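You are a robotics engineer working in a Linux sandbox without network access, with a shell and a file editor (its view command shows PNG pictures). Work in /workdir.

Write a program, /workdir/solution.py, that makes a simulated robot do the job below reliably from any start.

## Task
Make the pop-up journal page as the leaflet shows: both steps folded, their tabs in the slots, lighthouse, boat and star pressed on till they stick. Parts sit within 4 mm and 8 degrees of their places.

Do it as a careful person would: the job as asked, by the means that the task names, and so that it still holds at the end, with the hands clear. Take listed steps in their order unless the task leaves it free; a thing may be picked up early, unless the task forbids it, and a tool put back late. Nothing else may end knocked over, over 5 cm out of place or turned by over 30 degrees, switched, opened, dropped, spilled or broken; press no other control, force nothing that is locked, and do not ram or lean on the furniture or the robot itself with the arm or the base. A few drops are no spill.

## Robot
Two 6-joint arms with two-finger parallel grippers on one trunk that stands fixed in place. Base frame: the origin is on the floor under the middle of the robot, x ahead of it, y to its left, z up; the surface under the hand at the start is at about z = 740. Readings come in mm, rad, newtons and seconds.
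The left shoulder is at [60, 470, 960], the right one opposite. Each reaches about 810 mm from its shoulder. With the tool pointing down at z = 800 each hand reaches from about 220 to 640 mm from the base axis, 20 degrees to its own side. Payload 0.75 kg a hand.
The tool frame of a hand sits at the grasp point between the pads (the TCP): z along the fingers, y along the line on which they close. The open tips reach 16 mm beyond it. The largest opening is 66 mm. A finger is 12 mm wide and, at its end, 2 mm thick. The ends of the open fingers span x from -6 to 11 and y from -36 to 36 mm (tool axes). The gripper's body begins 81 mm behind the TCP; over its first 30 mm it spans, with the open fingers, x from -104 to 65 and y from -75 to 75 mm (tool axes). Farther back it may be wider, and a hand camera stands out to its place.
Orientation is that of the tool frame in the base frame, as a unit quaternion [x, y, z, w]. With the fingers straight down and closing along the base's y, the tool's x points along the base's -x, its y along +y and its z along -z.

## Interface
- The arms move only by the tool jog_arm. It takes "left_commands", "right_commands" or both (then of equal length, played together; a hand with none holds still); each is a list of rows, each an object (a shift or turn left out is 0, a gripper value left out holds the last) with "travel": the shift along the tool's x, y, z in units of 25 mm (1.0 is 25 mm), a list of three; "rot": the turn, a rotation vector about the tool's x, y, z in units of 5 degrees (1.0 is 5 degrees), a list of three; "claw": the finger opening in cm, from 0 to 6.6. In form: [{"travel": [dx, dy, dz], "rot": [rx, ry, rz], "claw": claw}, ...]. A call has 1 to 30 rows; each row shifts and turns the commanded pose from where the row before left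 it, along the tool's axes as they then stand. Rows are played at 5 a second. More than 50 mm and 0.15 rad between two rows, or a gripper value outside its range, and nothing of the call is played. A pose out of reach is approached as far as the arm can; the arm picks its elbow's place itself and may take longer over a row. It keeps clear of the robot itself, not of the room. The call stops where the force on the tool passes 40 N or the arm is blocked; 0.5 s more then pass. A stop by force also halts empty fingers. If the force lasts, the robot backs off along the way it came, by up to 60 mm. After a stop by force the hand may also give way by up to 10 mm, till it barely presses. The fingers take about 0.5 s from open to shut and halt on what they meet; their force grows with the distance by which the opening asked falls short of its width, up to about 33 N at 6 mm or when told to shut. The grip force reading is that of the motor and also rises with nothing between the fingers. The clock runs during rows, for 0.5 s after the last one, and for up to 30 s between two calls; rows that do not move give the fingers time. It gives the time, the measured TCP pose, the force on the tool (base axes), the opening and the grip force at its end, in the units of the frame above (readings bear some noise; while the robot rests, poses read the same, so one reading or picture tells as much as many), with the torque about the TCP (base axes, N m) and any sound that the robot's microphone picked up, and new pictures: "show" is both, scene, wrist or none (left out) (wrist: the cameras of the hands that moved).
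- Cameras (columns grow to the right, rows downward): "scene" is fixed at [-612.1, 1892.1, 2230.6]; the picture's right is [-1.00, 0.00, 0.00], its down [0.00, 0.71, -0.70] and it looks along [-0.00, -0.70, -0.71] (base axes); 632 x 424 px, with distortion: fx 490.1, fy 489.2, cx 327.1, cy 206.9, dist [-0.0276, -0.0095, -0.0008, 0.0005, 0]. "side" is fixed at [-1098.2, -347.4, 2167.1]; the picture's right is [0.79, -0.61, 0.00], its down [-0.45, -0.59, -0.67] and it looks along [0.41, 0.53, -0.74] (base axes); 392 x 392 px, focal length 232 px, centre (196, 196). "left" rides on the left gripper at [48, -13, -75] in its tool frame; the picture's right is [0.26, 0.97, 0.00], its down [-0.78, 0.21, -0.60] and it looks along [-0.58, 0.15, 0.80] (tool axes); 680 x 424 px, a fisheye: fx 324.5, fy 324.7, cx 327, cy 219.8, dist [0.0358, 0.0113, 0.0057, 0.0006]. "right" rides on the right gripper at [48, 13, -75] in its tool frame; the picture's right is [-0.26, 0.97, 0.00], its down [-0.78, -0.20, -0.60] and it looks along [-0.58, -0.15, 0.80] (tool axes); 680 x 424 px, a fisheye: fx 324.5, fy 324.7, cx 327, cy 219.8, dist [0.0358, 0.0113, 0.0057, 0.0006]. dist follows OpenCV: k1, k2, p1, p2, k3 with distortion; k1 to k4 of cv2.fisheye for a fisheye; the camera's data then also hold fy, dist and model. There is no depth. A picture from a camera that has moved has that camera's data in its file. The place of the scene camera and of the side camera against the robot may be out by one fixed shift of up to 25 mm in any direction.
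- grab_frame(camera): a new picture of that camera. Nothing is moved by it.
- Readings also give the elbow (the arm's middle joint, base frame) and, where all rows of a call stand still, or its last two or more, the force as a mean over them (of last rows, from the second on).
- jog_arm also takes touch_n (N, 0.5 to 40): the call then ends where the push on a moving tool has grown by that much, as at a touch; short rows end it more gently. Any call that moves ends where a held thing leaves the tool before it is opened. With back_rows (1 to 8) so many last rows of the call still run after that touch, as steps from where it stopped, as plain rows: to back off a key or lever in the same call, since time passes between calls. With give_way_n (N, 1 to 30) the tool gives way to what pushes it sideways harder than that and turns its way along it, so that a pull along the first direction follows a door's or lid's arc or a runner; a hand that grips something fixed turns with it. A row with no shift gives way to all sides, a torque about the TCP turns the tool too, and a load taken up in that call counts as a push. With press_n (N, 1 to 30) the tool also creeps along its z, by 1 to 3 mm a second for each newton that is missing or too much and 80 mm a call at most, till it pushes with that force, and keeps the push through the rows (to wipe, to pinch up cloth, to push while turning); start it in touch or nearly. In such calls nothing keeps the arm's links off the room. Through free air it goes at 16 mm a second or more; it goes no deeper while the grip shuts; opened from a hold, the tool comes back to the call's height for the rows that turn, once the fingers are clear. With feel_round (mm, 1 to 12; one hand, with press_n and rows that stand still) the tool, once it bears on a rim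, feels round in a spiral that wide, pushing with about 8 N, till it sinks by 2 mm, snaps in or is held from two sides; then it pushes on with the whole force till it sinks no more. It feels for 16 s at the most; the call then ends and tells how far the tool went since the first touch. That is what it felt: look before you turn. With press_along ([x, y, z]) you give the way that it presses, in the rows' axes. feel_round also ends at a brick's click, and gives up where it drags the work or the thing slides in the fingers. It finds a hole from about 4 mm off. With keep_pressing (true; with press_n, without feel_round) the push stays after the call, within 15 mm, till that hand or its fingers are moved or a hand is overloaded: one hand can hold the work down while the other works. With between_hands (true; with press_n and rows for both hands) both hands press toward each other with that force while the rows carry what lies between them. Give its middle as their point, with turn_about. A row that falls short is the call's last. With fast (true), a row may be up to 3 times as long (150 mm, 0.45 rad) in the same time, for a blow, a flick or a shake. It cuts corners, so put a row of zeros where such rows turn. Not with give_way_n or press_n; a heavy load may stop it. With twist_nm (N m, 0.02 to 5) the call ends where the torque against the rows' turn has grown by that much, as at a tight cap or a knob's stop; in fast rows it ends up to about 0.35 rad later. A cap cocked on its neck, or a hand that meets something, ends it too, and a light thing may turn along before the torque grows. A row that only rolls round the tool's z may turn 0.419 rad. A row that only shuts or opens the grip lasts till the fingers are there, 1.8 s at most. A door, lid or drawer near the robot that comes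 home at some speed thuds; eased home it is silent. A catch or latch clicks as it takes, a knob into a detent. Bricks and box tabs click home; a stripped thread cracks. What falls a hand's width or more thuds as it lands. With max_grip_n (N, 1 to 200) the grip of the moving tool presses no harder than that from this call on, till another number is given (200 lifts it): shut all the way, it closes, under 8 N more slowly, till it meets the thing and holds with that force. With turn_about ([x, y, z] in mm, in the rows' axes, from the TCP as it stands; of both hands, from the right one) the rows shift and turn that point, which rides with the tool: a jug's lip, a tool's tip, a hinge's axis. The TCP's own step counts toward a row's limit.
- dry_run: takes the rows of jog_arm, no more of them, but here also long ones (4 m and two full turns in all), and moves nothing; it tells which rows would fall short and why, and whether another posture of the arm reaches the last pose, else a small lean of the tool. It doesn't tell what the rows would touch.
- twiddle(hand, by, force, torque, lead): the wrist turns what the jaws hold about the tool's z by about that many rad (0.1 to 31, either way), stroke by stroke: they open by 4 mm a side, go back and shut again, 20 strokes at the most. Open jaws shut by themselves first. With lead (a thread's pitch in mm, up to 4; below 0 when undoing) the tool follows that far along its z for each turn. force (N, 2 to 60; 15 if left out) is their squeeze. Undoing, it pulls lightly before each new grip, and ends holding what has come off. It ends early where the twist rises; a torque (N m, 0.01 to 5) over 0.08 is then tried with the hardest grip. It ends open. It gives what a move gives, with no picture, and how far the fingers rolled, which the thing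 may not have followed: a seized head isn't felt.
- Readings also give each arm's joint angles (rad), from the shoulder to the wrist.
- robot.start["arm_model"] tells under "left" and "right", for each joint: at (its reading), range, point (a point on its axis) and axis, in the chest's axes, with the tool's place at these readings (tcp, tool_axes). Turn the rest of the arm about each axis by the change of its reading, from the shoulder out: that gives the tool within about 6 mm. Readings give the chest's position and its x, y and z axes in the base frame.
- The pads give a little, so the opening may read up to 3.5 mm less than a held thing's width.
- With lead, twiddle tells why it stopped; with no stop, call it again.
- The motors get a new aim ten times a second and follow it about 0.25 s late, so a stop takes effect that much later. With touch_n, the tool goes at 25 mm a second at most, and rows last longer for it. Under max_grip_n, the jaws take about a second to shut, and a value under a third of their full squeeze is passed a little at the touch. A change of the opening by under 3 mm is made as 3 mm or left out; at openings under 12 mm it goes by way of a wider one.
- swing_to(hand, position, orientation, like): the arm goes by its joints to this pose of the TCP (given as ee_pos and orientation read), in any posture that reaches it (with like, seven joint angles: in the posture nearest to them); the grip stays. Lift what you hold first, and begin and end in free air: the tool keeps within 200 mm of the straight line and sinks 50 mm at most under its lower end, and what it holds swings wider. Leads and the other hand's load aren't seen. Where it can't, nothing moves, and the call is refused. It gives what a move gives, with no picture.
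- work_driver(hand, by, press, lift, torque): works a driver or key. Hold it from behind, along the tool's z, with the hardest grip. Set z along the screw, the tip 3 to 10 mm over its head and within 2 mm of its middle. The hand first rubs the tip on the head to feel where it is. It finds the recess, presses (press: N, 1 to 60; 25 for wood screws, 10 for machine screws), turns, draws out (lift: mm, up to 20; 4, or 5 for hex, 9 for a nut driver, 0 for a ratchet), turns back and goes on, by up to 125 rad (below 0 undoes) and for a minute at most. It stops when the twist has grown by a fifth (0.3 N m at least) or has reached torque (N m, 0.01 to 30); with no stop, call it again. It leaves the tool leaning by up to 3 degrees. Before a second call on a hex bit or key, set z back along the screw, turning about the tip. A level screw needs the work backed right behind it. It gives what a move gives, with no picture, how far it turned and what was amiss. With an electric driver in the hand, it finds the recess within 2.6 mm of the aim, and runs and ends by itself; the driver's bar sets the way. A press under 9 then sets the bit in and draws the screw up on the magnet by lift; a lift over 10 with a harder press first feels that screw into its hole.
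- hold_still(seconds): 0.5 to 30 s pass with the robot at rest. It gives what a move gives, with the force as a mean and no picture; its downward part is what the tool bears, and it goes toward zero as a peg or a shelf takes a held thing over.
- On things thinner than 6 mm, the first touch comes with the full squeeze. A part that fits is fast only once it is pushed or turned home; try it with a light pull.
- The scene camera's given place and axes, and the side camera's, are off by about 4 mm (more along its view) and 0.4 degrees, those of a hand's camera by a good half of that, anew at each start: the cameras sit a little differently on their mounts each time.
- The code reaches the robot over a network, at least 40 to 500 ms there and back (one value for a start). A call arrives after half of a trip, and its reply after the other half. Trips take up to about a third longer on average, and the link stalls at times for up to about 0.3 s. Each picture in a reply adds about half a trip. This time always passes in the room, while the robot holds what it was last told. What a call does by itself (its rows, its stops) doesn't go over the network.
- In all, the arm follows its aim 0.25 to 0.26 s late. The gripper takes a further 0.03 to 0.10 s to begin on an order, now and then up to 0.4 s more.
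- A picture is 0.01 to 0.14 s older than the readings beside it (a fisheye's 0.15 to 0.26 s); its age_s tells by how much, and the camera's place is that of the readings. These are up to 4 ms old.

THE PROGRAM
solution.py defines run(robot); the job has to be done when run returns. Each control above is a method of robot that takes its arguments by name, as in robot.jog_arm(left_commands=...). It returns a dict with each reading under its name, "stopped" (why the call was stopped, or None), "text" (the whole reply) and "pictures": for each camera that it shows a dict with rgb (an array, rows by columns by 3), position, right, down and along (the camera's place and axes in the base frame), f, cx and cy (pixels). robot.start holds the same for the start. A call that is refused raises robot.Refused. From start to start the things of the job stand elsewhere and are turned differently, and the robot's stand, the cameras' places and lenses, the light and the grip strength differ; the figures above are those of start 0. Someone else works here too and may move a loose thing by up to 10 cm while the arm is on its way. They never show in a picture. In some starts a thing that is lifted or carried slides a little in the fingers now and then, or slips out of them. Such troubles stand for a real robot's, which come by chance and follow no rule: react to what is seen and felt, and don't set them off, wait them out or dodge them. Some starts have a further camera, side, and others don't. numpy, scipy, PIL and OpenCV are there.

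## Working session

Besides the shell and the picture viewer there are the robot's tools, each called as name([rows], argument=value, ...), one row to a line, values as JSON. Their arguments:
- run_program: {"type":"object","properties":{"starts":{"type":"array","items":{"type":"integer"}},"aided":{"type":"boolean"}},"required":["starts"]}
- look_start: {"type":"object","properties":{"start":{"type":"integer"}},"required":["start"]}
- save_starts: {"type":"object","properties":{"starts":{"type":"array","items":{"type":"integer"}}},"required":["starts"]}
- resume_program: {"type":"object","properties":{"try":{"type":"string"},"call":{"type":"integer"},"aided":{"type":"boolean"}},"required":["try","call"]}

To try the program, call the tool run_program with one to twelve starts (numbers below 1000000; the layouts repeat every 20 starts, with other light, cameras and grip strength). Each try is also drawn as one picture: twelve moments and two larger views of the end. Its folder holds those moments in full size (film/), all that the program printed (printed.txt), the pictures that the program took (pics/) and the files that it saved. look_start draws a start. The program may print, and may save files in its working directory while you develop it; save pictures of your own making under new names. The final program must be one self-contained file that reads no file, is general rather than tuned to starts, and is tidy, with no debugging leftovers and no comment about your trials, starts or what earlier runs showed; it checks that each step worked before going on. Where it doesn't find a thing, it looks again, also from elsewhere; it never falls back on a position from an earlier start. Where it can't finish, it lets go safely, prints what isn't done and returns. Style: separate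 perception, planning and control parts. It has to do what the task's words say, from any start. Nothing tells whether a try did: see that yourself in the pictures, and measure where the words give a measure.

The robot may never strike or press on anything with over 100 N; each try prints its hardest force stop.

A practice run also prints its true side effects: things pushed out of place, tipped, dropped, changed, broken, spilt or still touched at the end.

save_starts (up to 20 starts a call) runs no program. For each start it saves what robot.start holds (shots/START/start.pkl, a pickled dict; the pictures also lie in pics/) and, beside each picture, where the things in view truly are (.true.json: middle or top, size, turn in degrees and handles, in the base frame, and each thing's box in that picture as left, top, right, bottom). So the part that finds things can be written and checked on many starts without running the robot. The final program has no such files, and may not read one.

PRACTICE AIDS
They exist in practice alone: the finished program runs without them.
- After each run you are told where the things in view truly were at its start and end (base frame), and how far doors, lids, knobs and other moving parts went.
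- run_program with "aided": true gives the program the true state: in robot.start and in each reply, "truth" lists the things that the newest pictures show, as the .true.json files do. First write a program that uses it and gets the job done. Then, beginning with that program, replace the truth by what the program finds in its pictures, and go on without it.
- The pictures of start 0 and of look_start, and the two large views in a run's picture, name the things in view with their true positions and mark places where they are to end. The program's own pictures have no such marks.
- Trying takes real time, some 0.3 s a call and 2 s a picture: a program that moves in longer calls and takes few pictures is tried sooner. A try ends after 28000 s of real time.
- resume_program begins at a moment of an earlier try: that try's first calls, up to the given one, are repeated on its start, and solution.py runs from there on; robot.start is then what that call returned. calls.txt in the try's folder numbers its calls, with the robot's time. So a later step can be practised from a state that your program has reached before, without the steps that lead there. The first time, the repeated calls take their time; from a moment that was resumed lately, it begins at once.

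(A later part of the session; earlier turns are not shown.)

```bash
cd /workdir; ls; ls src dev; cat src/a_base.py; cat src/b_vision.py
```

```text
__pycache__
dev
pics
runs
shots
solution.py
src
start0
dev:
a1.py
a2.py
a3.pkl
a3.py
a4.py
a5.py
c1.py
dbg.py
e1.py
e2.py
e3.py
e4.py
f1.py
f2.py
fit0.py
geo.py
kin.py
kin0.py
lib0.py
m1.py
m2.pkl
m2.py
mk.sh
mont.py
plot.py

src:
a_base.py
b_vision.py
c_model.py
d_control.py
"""Makes the pop-up journal page: folds both steps, then sticks on lighthouse, boat and star.

Lengths are in mm.  Work is planned in the kit frame: its origin is the middle of the page's
top face, x runs from the page toward the flat strips, y to the left and z up.
"""
import math
from dataclasses import dataclass

import cv2
import numpy as np
from scipy.ndimage import gaussian_filter1d, map_coordinates
from scipy.spatial.transform import Rotation

# ======================================================================================
# Geometry
# ======================================================================================

X, Y, Z = np.eye(3)


class Trouble(Exception):
    """A step did not work out."""


def vec(*values):
    return np.array(values, float)


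def unit(v):
    return v / np.linalg.norm(v, axis=-1, keepdims=True)


def turn(rotvec):
    """Rotation matrix of a rotation vector (rad)."""
    angle = math.sqrt(rotvec[0] ** 2 + rotvec[1] ** 2 + rotvec[2] ** 2)
    if angle < 1e-12:
        return np.eye(3)
    x, y, z = rotvec / angle
    k = np.array([[0, -z, y], [z, 0, -x], [-y, x, 0]])
    return np.eye(3) + math.sin(angle) * k + (1 - math.cos(angle)) * k @ k


def about(axis, degrees):
    return turn(axis * math.radians(degrees))


def rotvec_of(matrix):
    return Rotation.from_matrix(matrix).as_rotvec()


def squared_up(matrix):
    u, _, vt = np.linalg.svd(matrix)
    return u @ vt


class Pose:
    """A rigid placement: origin p and axes R."""

    def __init__(self, p=(0, 0, 0), R=np.eye(3)):
        self.p, self.R = np.array(p, float), R

    def __matmul__(self, other):
        return Pose(self.p + self.R @ other.p, self.R @ other.R)

    def inverse(self):
        return Pose(-self.R.T @ self.p, self.R.T)

    def apply(self, points):
        return np.asarray(points, float) @ self.R.T + self.p

    def shifted(self, shift):
        return Pose(self.p + shift, self.R)

    def nudged(self, change):
        """Shifted by change[:3] and turned about its own origin by change[3:]."""
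        return Pose(self.p + change[:3], turn(change[3:6]) @ self.R)

    def minus(self, other):
        """The nudge that takes other to this pose."""
        return np.concatenate([self.p - other.p, rotvec_of(self.R @ other.R.T)])


def solve(residuals, x, steps, rounds=5):
    """Gauss-Newton with numeric slopes.  Returns the solution and its information matrix."""
    x = np.array(x, float)
    for _ in range(rounds):
        r = residuals(x)
        slopes = np.array([(residuals(x + s * e) - r) / s for s, e in zip(steps, np.eye(len(x)))]).T
        information = slopes.T @ slopes
        change = np.linalg.solve(information, slopes.T @ r)
        x -= change
        if change @ information @ change < 1e-2:
            break
    return x, information


def softened(r, scale):
    """Residuals whose squares grow only slowly beyond scale, so that strays count little."""
    return np.sign(r) * scale * np.sqrt(np.log1p((r / scale) ** 2))


# ======================================================================================
# The kit and the hand
# ======================================================================================

CARD = 1.6                      # thickness of the strips
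MAT_Z = -2.5
HINGE_X, HINGE_Z = 70.0, -0.9   # the crease between the page and a strip
PAGE_HALF = (70.0, 115.0)
MAT_X, MAT_Y = (-82.0, 238.0), (-330.0, 330.0)
SLOT_HALF = (1.85, 14.0)
TAB_HALF, TAB_LENGTH, SHOULDER_GAP = 12.5, 3.0, 2.0
STAR_PLACE = (-30.0, 62.0)
STAR_HALF = 20.5                # half the side of each of the star's two squares


@dataclass(frozen=True)
class Step:
    name: str
    y: float
    half_width: float
    height: float
    depth: float
    hand: str

    @property
    def side(self):
        """Sign of y at the strip's outer edge."""
        return 1.0 if self.hand == "left" else -1.0

    @property
    def slot_x(self):
        return HINGE_X - self.depth

    @property
    def face_length(self):
        return self.height - SHOULDER_GAP

    @property
    def flat_end(self):
        return HINGE_X + self.height + self.depth + self.face_length


TALL = Step("tall step", 58.0, 34.0, 52.0, 38.0, "left")
LOW = Step("low step", -52.0, 36.0, 38.0, 52.0, "right")
STEPS = (TALL, LOW)

TIP = Pose((3.8, 0.0, 15.7))    # middle of the shut fingertips, in the tool frame
TIP_HALF = 5.2
FULL_OPENING = 66.0


# ======================================================================================
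# Perception
# ======================================================================================

OTHER, MAT, PAPER, WOOD, DARK = range(5)


class Picture:
    """A hand camera's picture, with its fisheye lens and each pixel's material."""

    def __init__(self, data):
        self.rgb = np.asarray(data["rgb"]).astype(np.float32)
        self.focal = vec(data["f"], data.get("fy", data["f"]))
        self.centre = vec(data["cx"], data["cy"])
        self.dist = np.asarray(data["dist"], float)
        self.read_pose = Pose(data["position"],
                              squared_up(np.column_stack([data["right"], data["down"], data["along"]])))
        self.grey = self.rgb.mean(axis=2)
        self.material = self._materials()
        self.pose = None        # the camera in the kit frame, once known

    def _materials(self):
        """Sorts pixels by colour, judged against the green mat so that the light doesn't matter."""
        log = np.log(cv2.GaussianBlur(self.rgb, (0, 0), 1.0) + 4)
        green = log[..., 1] - 0.5 * (log[..., 0] + log[..., 2])
        cool = log[..., 2] - log[..., 0]
        level = log[..., 2]
        seed = (green > 0.09) & (cool > -0.05) & (log[..., 1] > math.log(55))
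        material = np.full(green.shape, OTHER, np.uint8)
        if seed.sum() < 500:
            self.green = self.cool = self.level = np.zeros_like(green)
            return material
        mat_green = np.median(green[seed])
        self.green, self.cool = green - mat_green, cool - np.median(cool[seed])
        self.level = level - np.median(level[seed])
        material[(self.green < -0.09) & (self.cool > -0.3) & (self.level > 0.2)] = PAPER
        material[(self.cool < -0.3) & (self.level > -0.4)] = WOOD
        material[(self.green < -0.08) & (self.level < -0.4)] = DARK
        material[(self.green > -0.07) & (self.cool > -0.2) & (self.level > -0.7)] = MAT
        return material

    def _bend(self, angle):
        a2, k = angle * angle, self.dist
        return 1 + a2 * (k[0] + a2 * (k[1] + a2 * (k[2] + a2 * k[3])))

    def project(self, points, pose=None):
        pose = pose or self.pose
        local = (np.asarray(points, float) - pose.p) @ pose.R
        radius = np.hypot(local[..., 0], local[..., 1]) + 1e-9
        angle = np.arctan2(radius, local[..., 2])
        return local[..., :2] * (angle * self._bend(angle) / radius)[..., None] * self.focal + self.centre

    def inside(self, pixels, margin=3):
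        rows, columns = self.grey.shape
        u, v = pixels[..., 0], pixels[..., 1]
        return (u >= margin) & (u < columns - 1 - margin) & (v >= margin) & (v < rows - 1 - margin)

    def sample(self, image, pixels):
        return map_coordinates(image, [pixels[..., 1], pixels[..., 0]], order=1, mode="nearest")

    def material_at(self, pixels):
        rows, columns = self.grey.shape
        u = np.clip(np.rint(pixels[..., 0]).astype(int), 0, columns - 1)
        v = np.clip(np.rint(pixels[..., 1]).astype(int), 0, rows - 1)
        return np.where(self.inside(pixels, 1), self.material[v, u], OTHER)


class Edges:
    """Points along model edges.  Seen from the camera, an edge's bright side is on its left."""

    def __init__(self):
        self.points, self.along, self.kinds = [], [], []

    def add(self, corners, kind, spacing=4.0):
        corners = np.asarray(corners, float)
        for a, b in zip(corners[:-1], corners[1:]):
            count = max(1, int(np.linalg.norm(b - a) / spacing))
            for i in range(count):
                self.points.append(a + (b - a) * (i + 0.5) / count)
                self.along.append(unit(b - a))
                self.kinds.append(kind)
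        return self

    def add_flat(self, corners, z, kind, spacing=4.0):
        return self.add([(x, y, z) for x, y in corners], kind, spacing)


def kit_edges(flat_steps):
    """The edges of the mat, the page, its slots and the strips that still lie flat."""
    edges = Edges()
    px, py = PAGE_HALF
    edges.add_flat([(px, -py), (px, py), (-px, py), (-px, -py), (px, -py)], 0.0, "paper")
    (x0, x1), (y0, y1) = MAT_X, MAT_Y
    edges.add_flat([(x0, y0), (x0, y1), (x1, y1), (x1, y0), (x0, y0)], MAT_Z, "mat", 10.0)
    for step in STEPS:
        y, w, x, end = step.y, step.half_width, step.slot_x, step.flat_end
        sx, sy = SLOT_HALF
        edges.add_flat([(x - sx, y - sy + 1), (x - sx, y + sy - 1)], 0.0, "slot", 2.0)
        edges.add_flat([(x + sx, y + sy - 1), (x + sx, y - sy + 1)], 0.0, "slot", 2.0)
        edges.add_flat([(x - 1, y + sy), (x + 1, y + sy)], 0.0, "slot", 1.0)
        edges.add_flat([(x + 1, y - sy), (x - 1, y - sy)], 0.0, "slot", 1.0)
        if step in flat_steps:
            edges.add_flat([(px, y - w), (end, y - w), (end, y - TAB_HALF)], -0.15, "paper")
            edges.add_flat([(end, y + TAB_HALF), (end, y + w), (px, y + w)], -0.15, "paper")
    return edges


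def match_edges(picture, pose, edges, reach):
    """Finds each edge point in the picture within reach px of where pose puts it.

    Returns which were found, their pixels and the edges' normals there.
    """
    points, kinds = np.array(edges.points), np.array(edges.kinds)[:, None]
    pixels = picture.project(points, pose)
    tangent = unit(picture.project(points + 0.1 * np.array(edges.along), pose) - pixels + 1e-9)
    normal = np.column_stack([tangent[:, 1], -tangent[:, 0]])
    offsets = np.arange(-reach - 6, reach + 6.01, 0.5)
    line = pixels[:, None] + offsets[None, :, None] * normal[:, None]
    slope = gaussian_filter1d(picture.sample(picture.grey, line), 1.5, axis=1, order=1)
    material = picture.material_at(line)

    def beside(px, *wanted):
        return np.isin(np.roll(material, -int(2 * px), axis=1), wanted)

    fitting = (kinds == "paper") & beside(2.5, PAPER) & (beside(-3, MAT) | beside(-5, MAT))
    fitting |= (kinds == "mat") & beside(3, WOOD) & beside(-3, MAT)
    fitting |= (kinds == "slot") & beside(5, PAPER) & (reach < 5)
    fitting |= (kinds == "finger") & beside(3, PAPER, MAT, WOOD) & beside(-3, DARK)
    fitting &= (np.abs(offsets) <= reach) & picture.inside(line) & (slope > 2)
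    fitting &= (slope >= np.roll(slope, 1, axis=1)) & (slope >= np.roll(slope, -1, axis=1))
    score = np.where(fitting, slope * np.exp(-0.5 * (offsets / reach) ** 2), 0)
    rows, best = np.arange(len(points)), score.argmax(axis=1)
    found = (score[rows, best] > 0) & ((points - pose.p) @ pose.R[:, 2] > 5)
    before, peak, after = slope[rows, best - 1], slope[rows, best], slope[rows, best + 1]
    fraction = np.clip(0.5 * (before - after) / np.minimum(before - 2 * peak + after, -1e-6), -0.5, 0.5)
    return found, pixels + (offsets[best] + 0.5 * fraction)[:, None] * normal, normal


@dataclass
class Fit:
    pose: Pose
    information: np.ndarray     # of a nudge of the pose, from the picture alone
    support: int                # edge points that lie on the model


POSE_STEPS = vec(0.01, 0.01, 0.01, 1e-4, 1e-4, 1e-4)


def fit_camera(picture, guess, edges, reaches, spread):
    """Moves the camera from guess (good to about spread) till the model's edges lie on the picture's."""
    points, change = np.array(edges.points), np.zeros(6)
    for reach in reaches:
        found, pixels, normal = match_edges(picture, guess.nudged(change), edges, reach)
        scale = max(0.4, reach / 6)

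        def misses(c):
            return ((picture.project(points[found], guess.nudged(c)) - pixels[found]) * normal[found]).sum(axis=1)

        change, information = solve(
            lambda c: np.concatenate([softened(misses(c), scale) / (1.5 * scale), c / spread]), change, POSE_STEPS)
    return Fit(guess.nudged(change), information - np.diag(spread ** -2.0), int((np.abs(misses(change)) < 0.7).sum()))


def finger_edges(opening):
    """The fingers' outlines near their tips, in the tool frame."""
    edges = Edges()
    for sign in (1, -1):
        mirror = vec(1, sign, 1)
        front, back = (TIP.p + (d * TIP_HALF, opening / 2 - 0.4, 0) for d in (1, -1))
        outer = front + (0, 2.6, 0)
        outer_way, back_way = vec(0.201, 0.416, -1), vec(-0.353, 0.099, -1)
        for line in ([outer + 20 * outer_way, outer + 2 * outer_way], [back + 3 * back_way, back + 40 * back_way],
                     [front - (2, 0, 0), back + (2, 0, 0)]):
            edges.add((np.array(line) * mirror)[::sign], "finger", 1.5)
    return edges


def find_kit(picture, table_z):
    """Looks for the kit anywhere in a picture, trusting the camera's reading.

    Returns the kit's pose in the base frame and the area (cm^2) of paper that agrees with it.
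    """
    cell, half = 5.0, 450.0
    axis = np.arange(-half, half, cell)
    origin = picture.read_pose.p[:2] + (100, 0)
    gx, gy = np.meshgrid(axis, axis, indexing="ij")
    ground = np.stack([gx + origin[0], gy + origin[1], np.full_like(gx, table_z)], axis=-1)
    seen = picture.material_at(picture.project(ground, picture.read_pose))
    seen[(ground - picture.read_pose.p) @ picture.read_pose.R[:, 2] < 20] = OTHER
    pad = 70
    layers = [np.pad((seen == m).astype(np.float32), pad) for m in (MAT, PAPER, WOOD)]
    tx, ty = np.meshgrid(*[np.arange(-pad, pad + 1) * cell] * 2, indexing="ij")
    best = (-np.inf, None, 0)
    for yaw in range(-45, 46, 3):
        x, y, _ = np.tensordot(about(Z, -yaw), np.stack([tx, ty, 0 * tx]), 1)
        board = (x > MAT_X[0]) & (x < MAT_X[1]) & (y > MAT_Y[0]) & (y < MAT_Y[1])
        paper = (np.abs(x) < PAGE_HALF[0]) & (np.abs(y) < PAGE_HALF[1])
        for step in STEPS:
            paper |= (x > 0) & (x < step.flat_end) & (np.abs(y - step.y) < step.half_width)
        weights = (0.5 * board - 2.5 * paper, 3.0 * paper - 1.0 * board, -1.0 * board)
        score = sum(cv2.matchTemplate(layer, w.astype(np.float32), cv2.TM_CCORR) for layer, w in zip(layers, weights))
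        i, j = np.unravel_index(score.argmax(), score.shape)
        if score[i, j] > best[0]:
            agreed = (layers[1][i:i + 2 * pad + 1, j:j + 2 * pad + 1] * paper).sum() * cell ** 2 / 100
            best = (score[i, j], Pose(ground[i, j], about(Z, yaw)), agreed)
    return best[1:]
```

```bash
cd /workdir; cat src/c_model.py; cat src/d_control.py; cat dev/dbg.py dev/e4.py dev/mk.sh
```

```text
# ======================================================================================
# The arm's model, learnt from the pictures
# ======================================================================================

JOINTS = [0, 1, 3, 4, 5, 6]     # of the seven readings; the third is no joint


class Kinematics:
    """The arm as its readings have it, in the base frame."""

    def __init__(self, start, hand):
        model, chest = start["arm_model"][hand], Pose(start["chest position"], np.array(start["chest axes"]).T)
        self.rest = np.array(model["at"])[JOINTS]
        self.limits = np.array(model["range"])[JOINTS]
        self.points = chest.apply(np.array(model["point"])[JOINTS])
        self.axes = unit(np.array(model["axis"])[JOINTS]) @ chest.R.T
        self.tool = chest @ Pose(model["tcp"], squared_up(np.array(model["tool_axes"]).T))

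    def chain(self, q):
        """The tool's pose, and a point on and the direction of each joint's axis."""
        p, R = np.zeros(3), np.eye(3)
        points, axes = np.empty((6, 3)), np.empty((6, 3))
        for k in range(6):
            points[k], axes[k] = R @ self.points[k] + p, R @ self.axes[k]
            R = R @ turn((q[k] - self.rest[k]) * self.axes[k])
            p = points[k] - R @ self.points[k]
        return Pose(p, R) @ self.tool, points, axes

    def pose(self, q):
        return self.chain(q)[0]

    def jacobian(self, q):
        tool, points, axes = self.chain(q)
        return tool, np.vstack([np.cross(axes, tool.p - points).T, axes.T])

    def joints(self, pose, near):
        """The joint angles for a pose, or None where it is out of reach."""
        q, weights = near.copy(), vec(1, 1, 1, 200, 200, 200)
        for _ in range(60):
            tool, jacobian = self.jacobian(q)
            error, jacobian = pose.minus(tool) * weights, jacobian * weights[:, None]
            if np.abs(error).max() < 0.01:
                return q
            change = np.linalg.solve(jacobian.T @ jacobian + 2 * np.eye(6), jacobian.T @ error)
            q += change * min(1.0, 0.3 / np.abs(change).max())
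        return None

    def joints_read(self, q, pose):
        """Blends the rounded joint readings with the finer reading of the tool's pose."""
        weights = 1 / vec(0.1, 0.1, 0.1, 1e-3, 1e-3, 1e-3)
        tool, jacobian = self.jacobian(q)
        jacobian = jacobian * weights[:, None]
        return q + np.linalg.solve(jacobian.T @ jacobian + np.eye(6) / 8e-4 ** 2,
                                   jacobian.T @ (pose.minus(tool) * weights))

    def weight_torques(self, q):
        """Roughly what the links' weight puts on each joint (N m)."""
        tool, points, axes = self.chain(q)
        places = np.array([(points[1] + points[2]) / 2, (points[2] + points[3]) / 2, (points[3] + points[4]) / 2,
                           points[5], tool.apply((-10, 0, -125))])
        masses = vec(0.9, 0.35, 0.41, 0.2, 0.6)
        levers = np.array([masses[k:] @ (places[k:] - points[j]) for j, k in enumerate((0, 0, 1, 2, 3, 4))])
        return -9.81e-3 * (levers[:, 1] * axes[:, 0] - levers[:, 0] * axes[:, 1])


@dataclass
class Sighting:
    """Where a picture put the camera while the joints read q."""
    q: np.ndarray
    weight: np.ndarray          # torques of the links' weight
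    ways: np.ndarray            # the way each joint had last moved
    camera: Pose
    root: np.ndarray            # square root of the information


class Calibration:
    """Maps joint readings to the hand's true pose in the kit frame.

    It learns the kit's place, each joint's offset, gain, sag and play, and the camera's seat.
    """
    KIT, OFFSET, GAIN, SAG, PLAY, SEAT = (slice(6 * k, 6 * k + 6) for k in range(6))
    SPREAD = np.concatenate([
        vec(30, 30, 15, 0.005, 0.005, 0.1), vec(0.03, 0.025, 0.03, 0.06, 0.04, 0.06), np.full(6, 0.005),
        1e-3 * vec(0.1, 0.7, 1.5, 5, 5, 5), 1e-3 * vec(0.3, 0.3, 0.4, 1.5, 0.8, 1.2),
        vec(2.5, 2.5, 3, 0.004, 0.004, 0.004)])
    SCATTER = vec(0.2, 0.2, 0.2, 1.2e-3, 1.2e-3, 1.2e-3)    # of a sighting about the model

    def __init__(self, kinematics, kit, seat):
        self.kinematics, self.base, self.seat = kinematics, kit.inverse(), seat
        self.values = np.zeros(len(self.SPREAD))
        self.covariance = np.diag(self.SPREAD ** 2)
        self.sightings, self.seat_fits = [], []

    def _base(self, values):
        return Pose(values[0:3], turn(values[3:6])) @ self.base

    def _joint_errors(self, values, q, weight, ways):
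        return (values[self.OFFSET] + values[self.GAIN] * (q - self.kinematics.rest)
                + values[self.SAG] * weight + values[self.PLAY] * ways)

    def _tool(self, values, q, weight, ways):
        return self._base(values) @ self.kinematics.pose(q + self._joint_errors(values, q, weight, ways))

    def _camera(self, values, q, weight, ways):
        return self._tool(values, q, weight, ways) @ self.seat.nudged(values[self.SEAT])

    def kit(self):
        """The kit's pose in the base frame."""
        return self._base(self.values).inverse()

    def tip(self, q, ways=0):
        return self._tool(self.values, q, self.kinematics.weight_torques(q), ways) @ TIP

    def camera(self, q, ways=0):
        return self._camera(self.values, q, self.kinematics.weight_torques(q), ways)

    def camera_on_tip(self):
        return TIP.inverse() @ self.seat.nudged(self.values[self.SEAT])

    def camera_spread(self, q):
        """How far off camera(q) may be, as a nudge."""
        weight = self.kinematics.weight_torques(q)
        camera = self._camera(self.values, q, weight, 0)
        slopes = np.array([self._camera(self.values + step, q, weight, 0).minus(camera)
                           for step in np.diag(self.SPREAD * 1e-3)]).T / (self.SPREAD * 1e-3)
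        return np.sqrt(np.diag(slopes @ self.covariance @ slopes.T) + self.SCATTER ** 2)

    def joints(self, tip, near):
        """The joint readings at which the fingertips truly have this pose, or None."""
        errors = self._joint_errors(self.values, near, self.kinematics.weight_torques(near), 0)
        true = self.kinematics.joints(self.kit() @ tip @ TIP.inverse(), near + errors)
        if true is None:
            return None
        q = true - errors
        return true - self._joint_errors(self.values, q, self.kinematics.weight_torques(q), 0)

    @classmethod
    def _root(cls, information):
        covariance = np.linalg.inv(information + np.diag(vec(1e-4, 1e-4, 1e-4, 1, 1, 1))) + np.diag(cls.SCATTER ** 2)
        return np.linalg.cholesky(np.linalg.inv(covariance)).T

    def add_seat(self, fit):
        """Takes in where the fingers' outlines put the camera on the hand."""
        self.seat_fits.append((fit.pose, self._root(fit.information)))

    def add(self, q, ways, fit):
        self.sightings.append(Sighting(q, self.kinematics.weight_torques(q), ways, fit.pose, self._root(fit.information)))
        self.refit()

    def refit(self):
        def residuals(values):
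            parts = [values / self.SPREAD]
            for s in self.sightings:
                miss = s.root @ self._camera(values, s.q, s.weight, s.ways).minus(s.camera)
                parts.append(miss if len(self.sightings) < 5 else softened(miss, 2.5))
            parts += [root @ self.seat.nudged(values[self.SEAT]).minus(pose) for pose, root in self.seat_fits]
            return np.concatenate(parts)

        self.values, information = solve(residuals, self.values, self.SPREAD * 1e-3, rounds=3)
        self.covariance = np.linalg.inv(information)


class Friction:
    """How far each joint's command must lead it (rad): for its load, and for its friction."""
    # Per joint: constant, per N m of weight, friction, friction per N m.
    USUAL = 1e-3 * np.array([[0, 0, 5.5, 0], [0, -1.3, 8, 1.0], [0, -0.5, 9, 0.5],
                             [0, 0, 6, 0], [0, 0, 3.5, 0], [0, 0, 7, 0]])
    SPREAD = 1e-3 * np.array([[2, 0.01, 3, 0.01], [4, 1, 5, 1], [4, 2, 4, 2],
                              [2, 8, 3, 4], [2, 5, 2, 3], [2, 5, 4, 3]])
    SCATTER = 1.5e-3

    def __init__(self):
        self.values = self.USUAL.copy()
        self.covariances = [np.diag(s ** 2) for s in self.SPREAD]

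    @staticmethod
    def _terms(weight, ways):
        return np.column_stack([np.ones(6), weight, ways, ways * np.abs(weight)])

    def lead(self, weight, ways):
        return (self.values * self._terms(weight, ways)).sum(axis=1)

    def learn(self, weight, ways, lead):
        """Takes in the lead left after a move in free air, for the joints whose way isn't 0."""
        for j, terms in enumerate(self._terms(weight, ways)):
            if ways[j]:
                covariance = self.covariances[j]
                variance = terms @ covariance @ terms + self.SCATTER ** 2
                miss = np.clip(lead[j] - self.values[j] @ terms, -3 * variance ** 0.5, 3 * variance ** 0.5)
                gain = covariance @ terms / variance
                self.values[j] += gain * miss
                self.covariances[j] = covariance - np.outer(gain, terms @ covariance) + np.diag(self.SPREAD[j] ** 2) / 200


# ======================================================================================
# Control
# ======================================================================================

ROW_SHIFT, ROW_TURN, CALL_ROWS = 25.0, math.radians(5), 30     # units and size of a jog_arm call
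LEAST_ELBOW = 0.42              # rad; straighter than this the arm is at the end of its reach
LEAST_WRIST = 0.12


class Arm:
    """One arm, moved by the true pose of its fingertips in the kit frame."""

    def __init__(self, robot, hand):
        self.robot, self.hand = robot, hand
        self.kinematics = Kinematics(robot.start, hand)
        self.friction = Friction()
        self.calibration = None
        self.ways = np.zeros(6)
        self.read(robot.start)
        self.command = self.read_pose       # what the robot has been told, in its own terms
        self.goal = self.q                  # the joint readings that are wanted
        self.seat = self.read_pose.inverse() @ Picture(robot.start["pictures"][hand]).read_pose

    # ---- readings

    def read(self, reply):
        def value(name):
            return np.array(reply[f"{self.hand}_{name}"], float)

        self.read_pose = Pose(value("ee_pos"), Rotation.from_quat(value("orientation")).as_matrix())
        self.q = self.kinematics.joints_read(value("joint angles")[JOINTS], self.read_pose)
        self.force = value("contact_force")
        self.opening = float(value("grip_width"))
        self.reply = reply

    @property
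    def tip(self):
        return self.calibration.tip(self.q, self.ways)

    @property
    def aim(self):
        """Where the fingertips are meant to be."""
        return self.calibration.tip(self.goal)

    # ---- paths, as lists of joint readings, one for each row

    def usable(self, q):
        low, high = self.kinematics.limits.T
        return (q is not None and q[2] > LEAST_ELBOW and q[4] > LEAST_WRIST
                and bool(np.all((q > low + 0.05) & (q < high - 0.05))))

    def posture(self, tip):
        """The joint readings for a pose of the fingertips, with the wrist bent the usual way."""
        seed = self.kinematics.rest.copy()
        seed[[1, 2, 3, 4]] = 0.5, 1.2, 0.0, 1.3
        for roll in (0.0, 2.0, -2.0):
            seed[5] = roll
            q = self.calibration.joints(tip, seed)
            if q is not None:
                if q[4] < 0:
                    q[[3, 4, 5]] = q[3] + math.pi, -q[4], q[5] + math.pi
                q = self.calibration.joints(tip, (q + math.pi) % (2 * math.pi) - math.pi)
                if self.usable(q):
                    return q
        return None

    def line(self, tips, speed, spin=30.0, start=None):
        """A path straight through poses of the fingertips, at mm and degrees a second."""
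        q = self.goal if start is None else start
        here, path = self.calibration.tip(q), []
        for tip in tips:
            change = tip.minus(here)
            rows = max(1, math.ceil(5 * max(np.linalg.norm(change[:3]) / speed,
                                            math.degrees(np.linalg.norm(change[3:])) / spin)))
            for k in range(1, rows + 1):
                q = self.calibration.joints(here.nudged(change * k / rows), q)
                if not self.usable(q):
                    raise Trouble(f"the {self.hand} arm can't reach {tip.p.round()}")
                path.append(q)
            here = tip
        return path

    def sweep(self, q, start=None):
        """A path on which the joints turn evenly to q."""
        start = self.goal if start is None else start
        poses = [self.kinematics.pose(start + (q - start) * k / 10) for k in range(11)]
        steps = np.array([b.minus(a) for a, b in zip(poses, poses[1:])])
        rows = math.ceil(10 * max(np.linalg.norm(steps[:, :3], axis=1).max() / 25,
                                  np.linalg.norm(steps[:, 3:], axis=1).max() / 0.11, 0.1))
        return [start + (q - start) * k / rows for k in range(1, rows + 1)]

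    # ---- playing paths

    def _row(self, command):
        local = self.command.inverse() @ command
        self.command = command
        return {"travel": (local.p / ROW_SHIFT).tolist(), "rot": (rotvec_of(local.R) / ROW_TURN).tolist()}

    def rows(self, path, pushes=None):
        """The rows for a path, each command leading its joints by their sag and friction."""
        rows, reached, ways = [], self.q.copy(), self.ways.copy()
        for k, q in enumerate(path):
            moving = np.abs(q - reached) > 6e-4
            ways[moving], reached[moving] = np.sign(q - reached)[moving], q[moving]
            lead = self.friction.lead(self.kinematics.weight_torques(q), ways)
            rows.append(self._row(self.kinematics.pose(q + lead)))
        self.goal, self.ways = path[-1], ways
        return rows

    def play(self, rows, **options):
        for first in range(0, len(rows), CALL_ROWS):
            reply = self.robot.jog_arm(**{f"{self.hand}_commands": rows[first:first + CALL_ROWS]}, **options)
            self.read(reply)
            if reply["stopped"]:
                raise Trouble(f"the {self.hand} arm was stopped: {reply['stopped']}")

    def follow(self, path, opening=None, free=False, rest=1, **options):
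        """Plays a path.  In free air the arm learns its friction from where it comes to rest."""
        before = self.q
        rows = self.rows(path) + [{} for _ in range(rest)]
        if opening is not None:
            rows[0]["claw"] = opening / 10
        self.play(rows, **options)
        if free:
            moved = np.sign(self.q - before) * (np.abs(self.q - before) > 3e-3)
            steady = np.abs(path[-1] - (path[-3] if len(path) > 2 else before)) > 3e-3
            self.friction.learn(self.kinematics.weight_torques(self.q), self.ways * steady * (moved == self.ways), self.lead())

    def lead(self):
        """How far each joint's command is ahead of it."""
        return self.kinematics.joints(self.command, self.goal) - self.q

    def settle(self, within=0.5, tries=5):
        """Makes up, in free air, for what the last move fell short or overshot by."""
        aim = self.aim
        for _ in range(tries):
            miss = self.tip.minus(aim)
            if np.linalg.norm(miss[:3]) < within and np.linalg.norm(miss[3:]) < 0.012:
                return
            error, lead = self.goal - self.q, self.lead()
            weight = self.kinematics.weight_torques(self.q)
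            ways = np.sign(error) * (np.abs(error) > vec(0.5, 0.5, 0.7, 2, 1.2, 3) * 1e-3)
            middle = self.friction.lead(weight, np.zeros(6))
            band = self.friction.lead(weight, np.ones(6)) - middle
            at_edge = ways * (lead - middle) > 0.6 * band
            wanted = np.where(ways == 0, lead, np.where(at_edge, lead, middle + 0.85 * ways * band) + error)
            self.ways = np.where(ways == 0, self.ways, ways)
            self.play([self._row(self.kinematics.pose(self.q + wanted)), {}])

    def move(self, *tips, speed=80.0, spin=30.0, **options):
        self.follow(self.line(tips, speed, spin), **options)

    def swing(self, tip, **options):
        q = self.posture(tip)
        if q is None:
            raise Trouble(f"the {self.hand} arm can't reach {tip.p.round()}")
        self.follow(self.sweep(q), free=True, **options)

    def grip(self, opening, force=None):
        options = {} if force is None else {"max_grip_n": force}
        self.play([{"claw": opening / 10}, {}], **options)

    # ---- the hand's camera

    def snap(self):
        """A picture at rest, placed by the calibration."""
        before = self.q
        self.play([{}], show="wrist")
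        if np.abs(self.q - before).max() > 2.5e-3:
            self.play([{}, {}], show="wrist")
        picture = Picture(self.reply["pictures"][self.hand])
        if self.calibration:
            picture.pose = self.calibration.camera(self.q, self.ways)
        return picture

    def look(self, flat_steps, learn=True):
        """A picture placed by the kit's edges in it, which also teaches the calibration."""
        picture = self.snap()
        spread = self.calibration.camera_spread(self.q)
        doubt = 3 * (spread[3:].max() + spread[:3].max() / 150) * picture.focal[0]
        reaches = [r for r in (40, 28, 18, 10, 6) if r < 1.5 * doubt] + [4, 2.5]
        fit = fit_camera(picture, picture.pose, kit_edges(flat_steps), reaches, 4 * spread)
        picture.support = fit.support
        if fit.support >= 25:
            picture.pose = fit.pose
            if learn:
                self.calibration.add(self.q, self.ways.copy(), fit)
        return picture

    def find_fingers(self, picture):
        seat = self.seat.nudged(self.calibration.values[Calibration.SEAT])
        fit = fit_camera(picture, seat, finger_edges(self.opening), (16, 10, 6, 3, 2), Calibration.SPREAD[Calibration.SEAT])
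        if fit.support >= 40:
            self.calibration.add_seat(fit)
        return fit


import pickle, os, time
np.set_printoptions(precision=1, suppress=True, linewidth=200)
class Rec:
    def __init__(s, robot): s.robot=robot; s.start=robot.start; s.Refused=robot.Refused; s.log=[('start',{},robot.start,None)]; s.n=0
    def __getattr__(s, name):
        def call(**kw):
            r=getattr(s.robot,name)(**kw); s.n+=1; s.last=r
            s.log.append((name,kw,r,None)); return r
        return call
    def dump(s): pickle.dump(s.log,open('log.pkl','wb'))
_out=[]
def note(*a): _out.append(' '.join(str(x) for x in a).replace('  ',' ').replace('  ',' ').replace('[ ','['))
def flush(): open('notes.txt','w').write('\n'.join(_out)+'\n')
def truth(r):
    T={t['name']:t for t in r.get('truth') or []}
    return [[T.get(f'pop-up page {s} step {p}',{}).get('now') for p in ('back','top','face')] for s in ('tall','low')]
def state(a,tag=''):
    m=a.tip.minus(a.aim)
    note(tag,'#%d'%(a.robot.n+CALL0),a.hand[0],'tip',a.tip.p,'miss',m[:3],np.degrees(m[3:]),'F',a.force,'w',a.opening,truth(a.reply))
CALL0=0
def run(robot):
    robot=Rec(robot)
    try: body(robot)
    except Exception as e:
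        import traceback; note(traceback.format_exc()); print(traceback.format_exc()[-600:])
    finally: robot.dump(); flush()
def hand_pose(p, azimuth, lean, roll=0.0):
    R=about(Z,azimuth)@about(Y,-lean)@np.diag([-1.,1,-1])@about(Z,roll)
    return Pose(p,R)
def body(robot):
    note(os.getcwd(), os.path.exists('/workdir/src/a_base.py'))
    arms={h:Arm(robot,h) for h in ('left','right')}
    t0=time.process_time()
    ks=[find_kit(Picture(robot.start['pictures'][h]),751) for h in arms]
    note([(k.p,round(float(a))) for k,a in ks],time.process_time()-t0)
    kit=max(ks,key=lambda k:k[1])[0]
    for a in arms.values(): a.calibration=Calibration(a.kinematics,kit,a.seat)
    L,R=arms['left'],arms['right']
    L.swing(hand_pose((30,330,250),0,0))
    rng=np.random.default_rng(1)
    for a,sg in ((R,-1),(L,1)):
        n=0
        while n<14:
            tip=hand_pose((rng.uniform(-20,130),sg*rng.uniform(20,120),rng.uniform(70,140)),-sg*rng.uniform(30,100),rng.uniform(0,50),sg*rng.uniform(-80,20))
            if n==0: tip=hand_pose((20,sg*60,120),0,0)
            if a.posture(tip) is None: 
                assert n; continue
            n+=1
            a.swing(tip); state(a,'swing'); a.settle(); state(a,'  settled')
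            pred=a.calibration.camera(a.q,a.ways); t0=time.process_time()
            pic=a.look(STEPS); d=pic.pose.minus(pred); note('   look',pic.support,d[:3],np.degrees(d[3:]),round(time.process_time()-t0,2))
            if n in(1,2): f=a.find_fingers(pic); note('   fingers',f.support,f.pose.minus(a.seat)*[1,1,1,1e3,1e3,1e3])
        note(a.friction.values*1e3); note((a.calibration.values*np.r_[[1]*3,[1e3]*27,[1]*3,[1e3]*3]).reshape(6,6)); note(a.calibration.kit().p)
        a.swing(hand_pose((30,sg*330,250),0,0))
    r=robot.dry_run(left_commands=[{'travel':[0,0,1]}]); note(r['text'])
#!/bin/bash
# usage: mk.sh experiment.py
cd /workdir; cat src/[a-e]_*.py dev/dbg.py dev/$1 > solution.py; python3 -m py_compile solution.py
```

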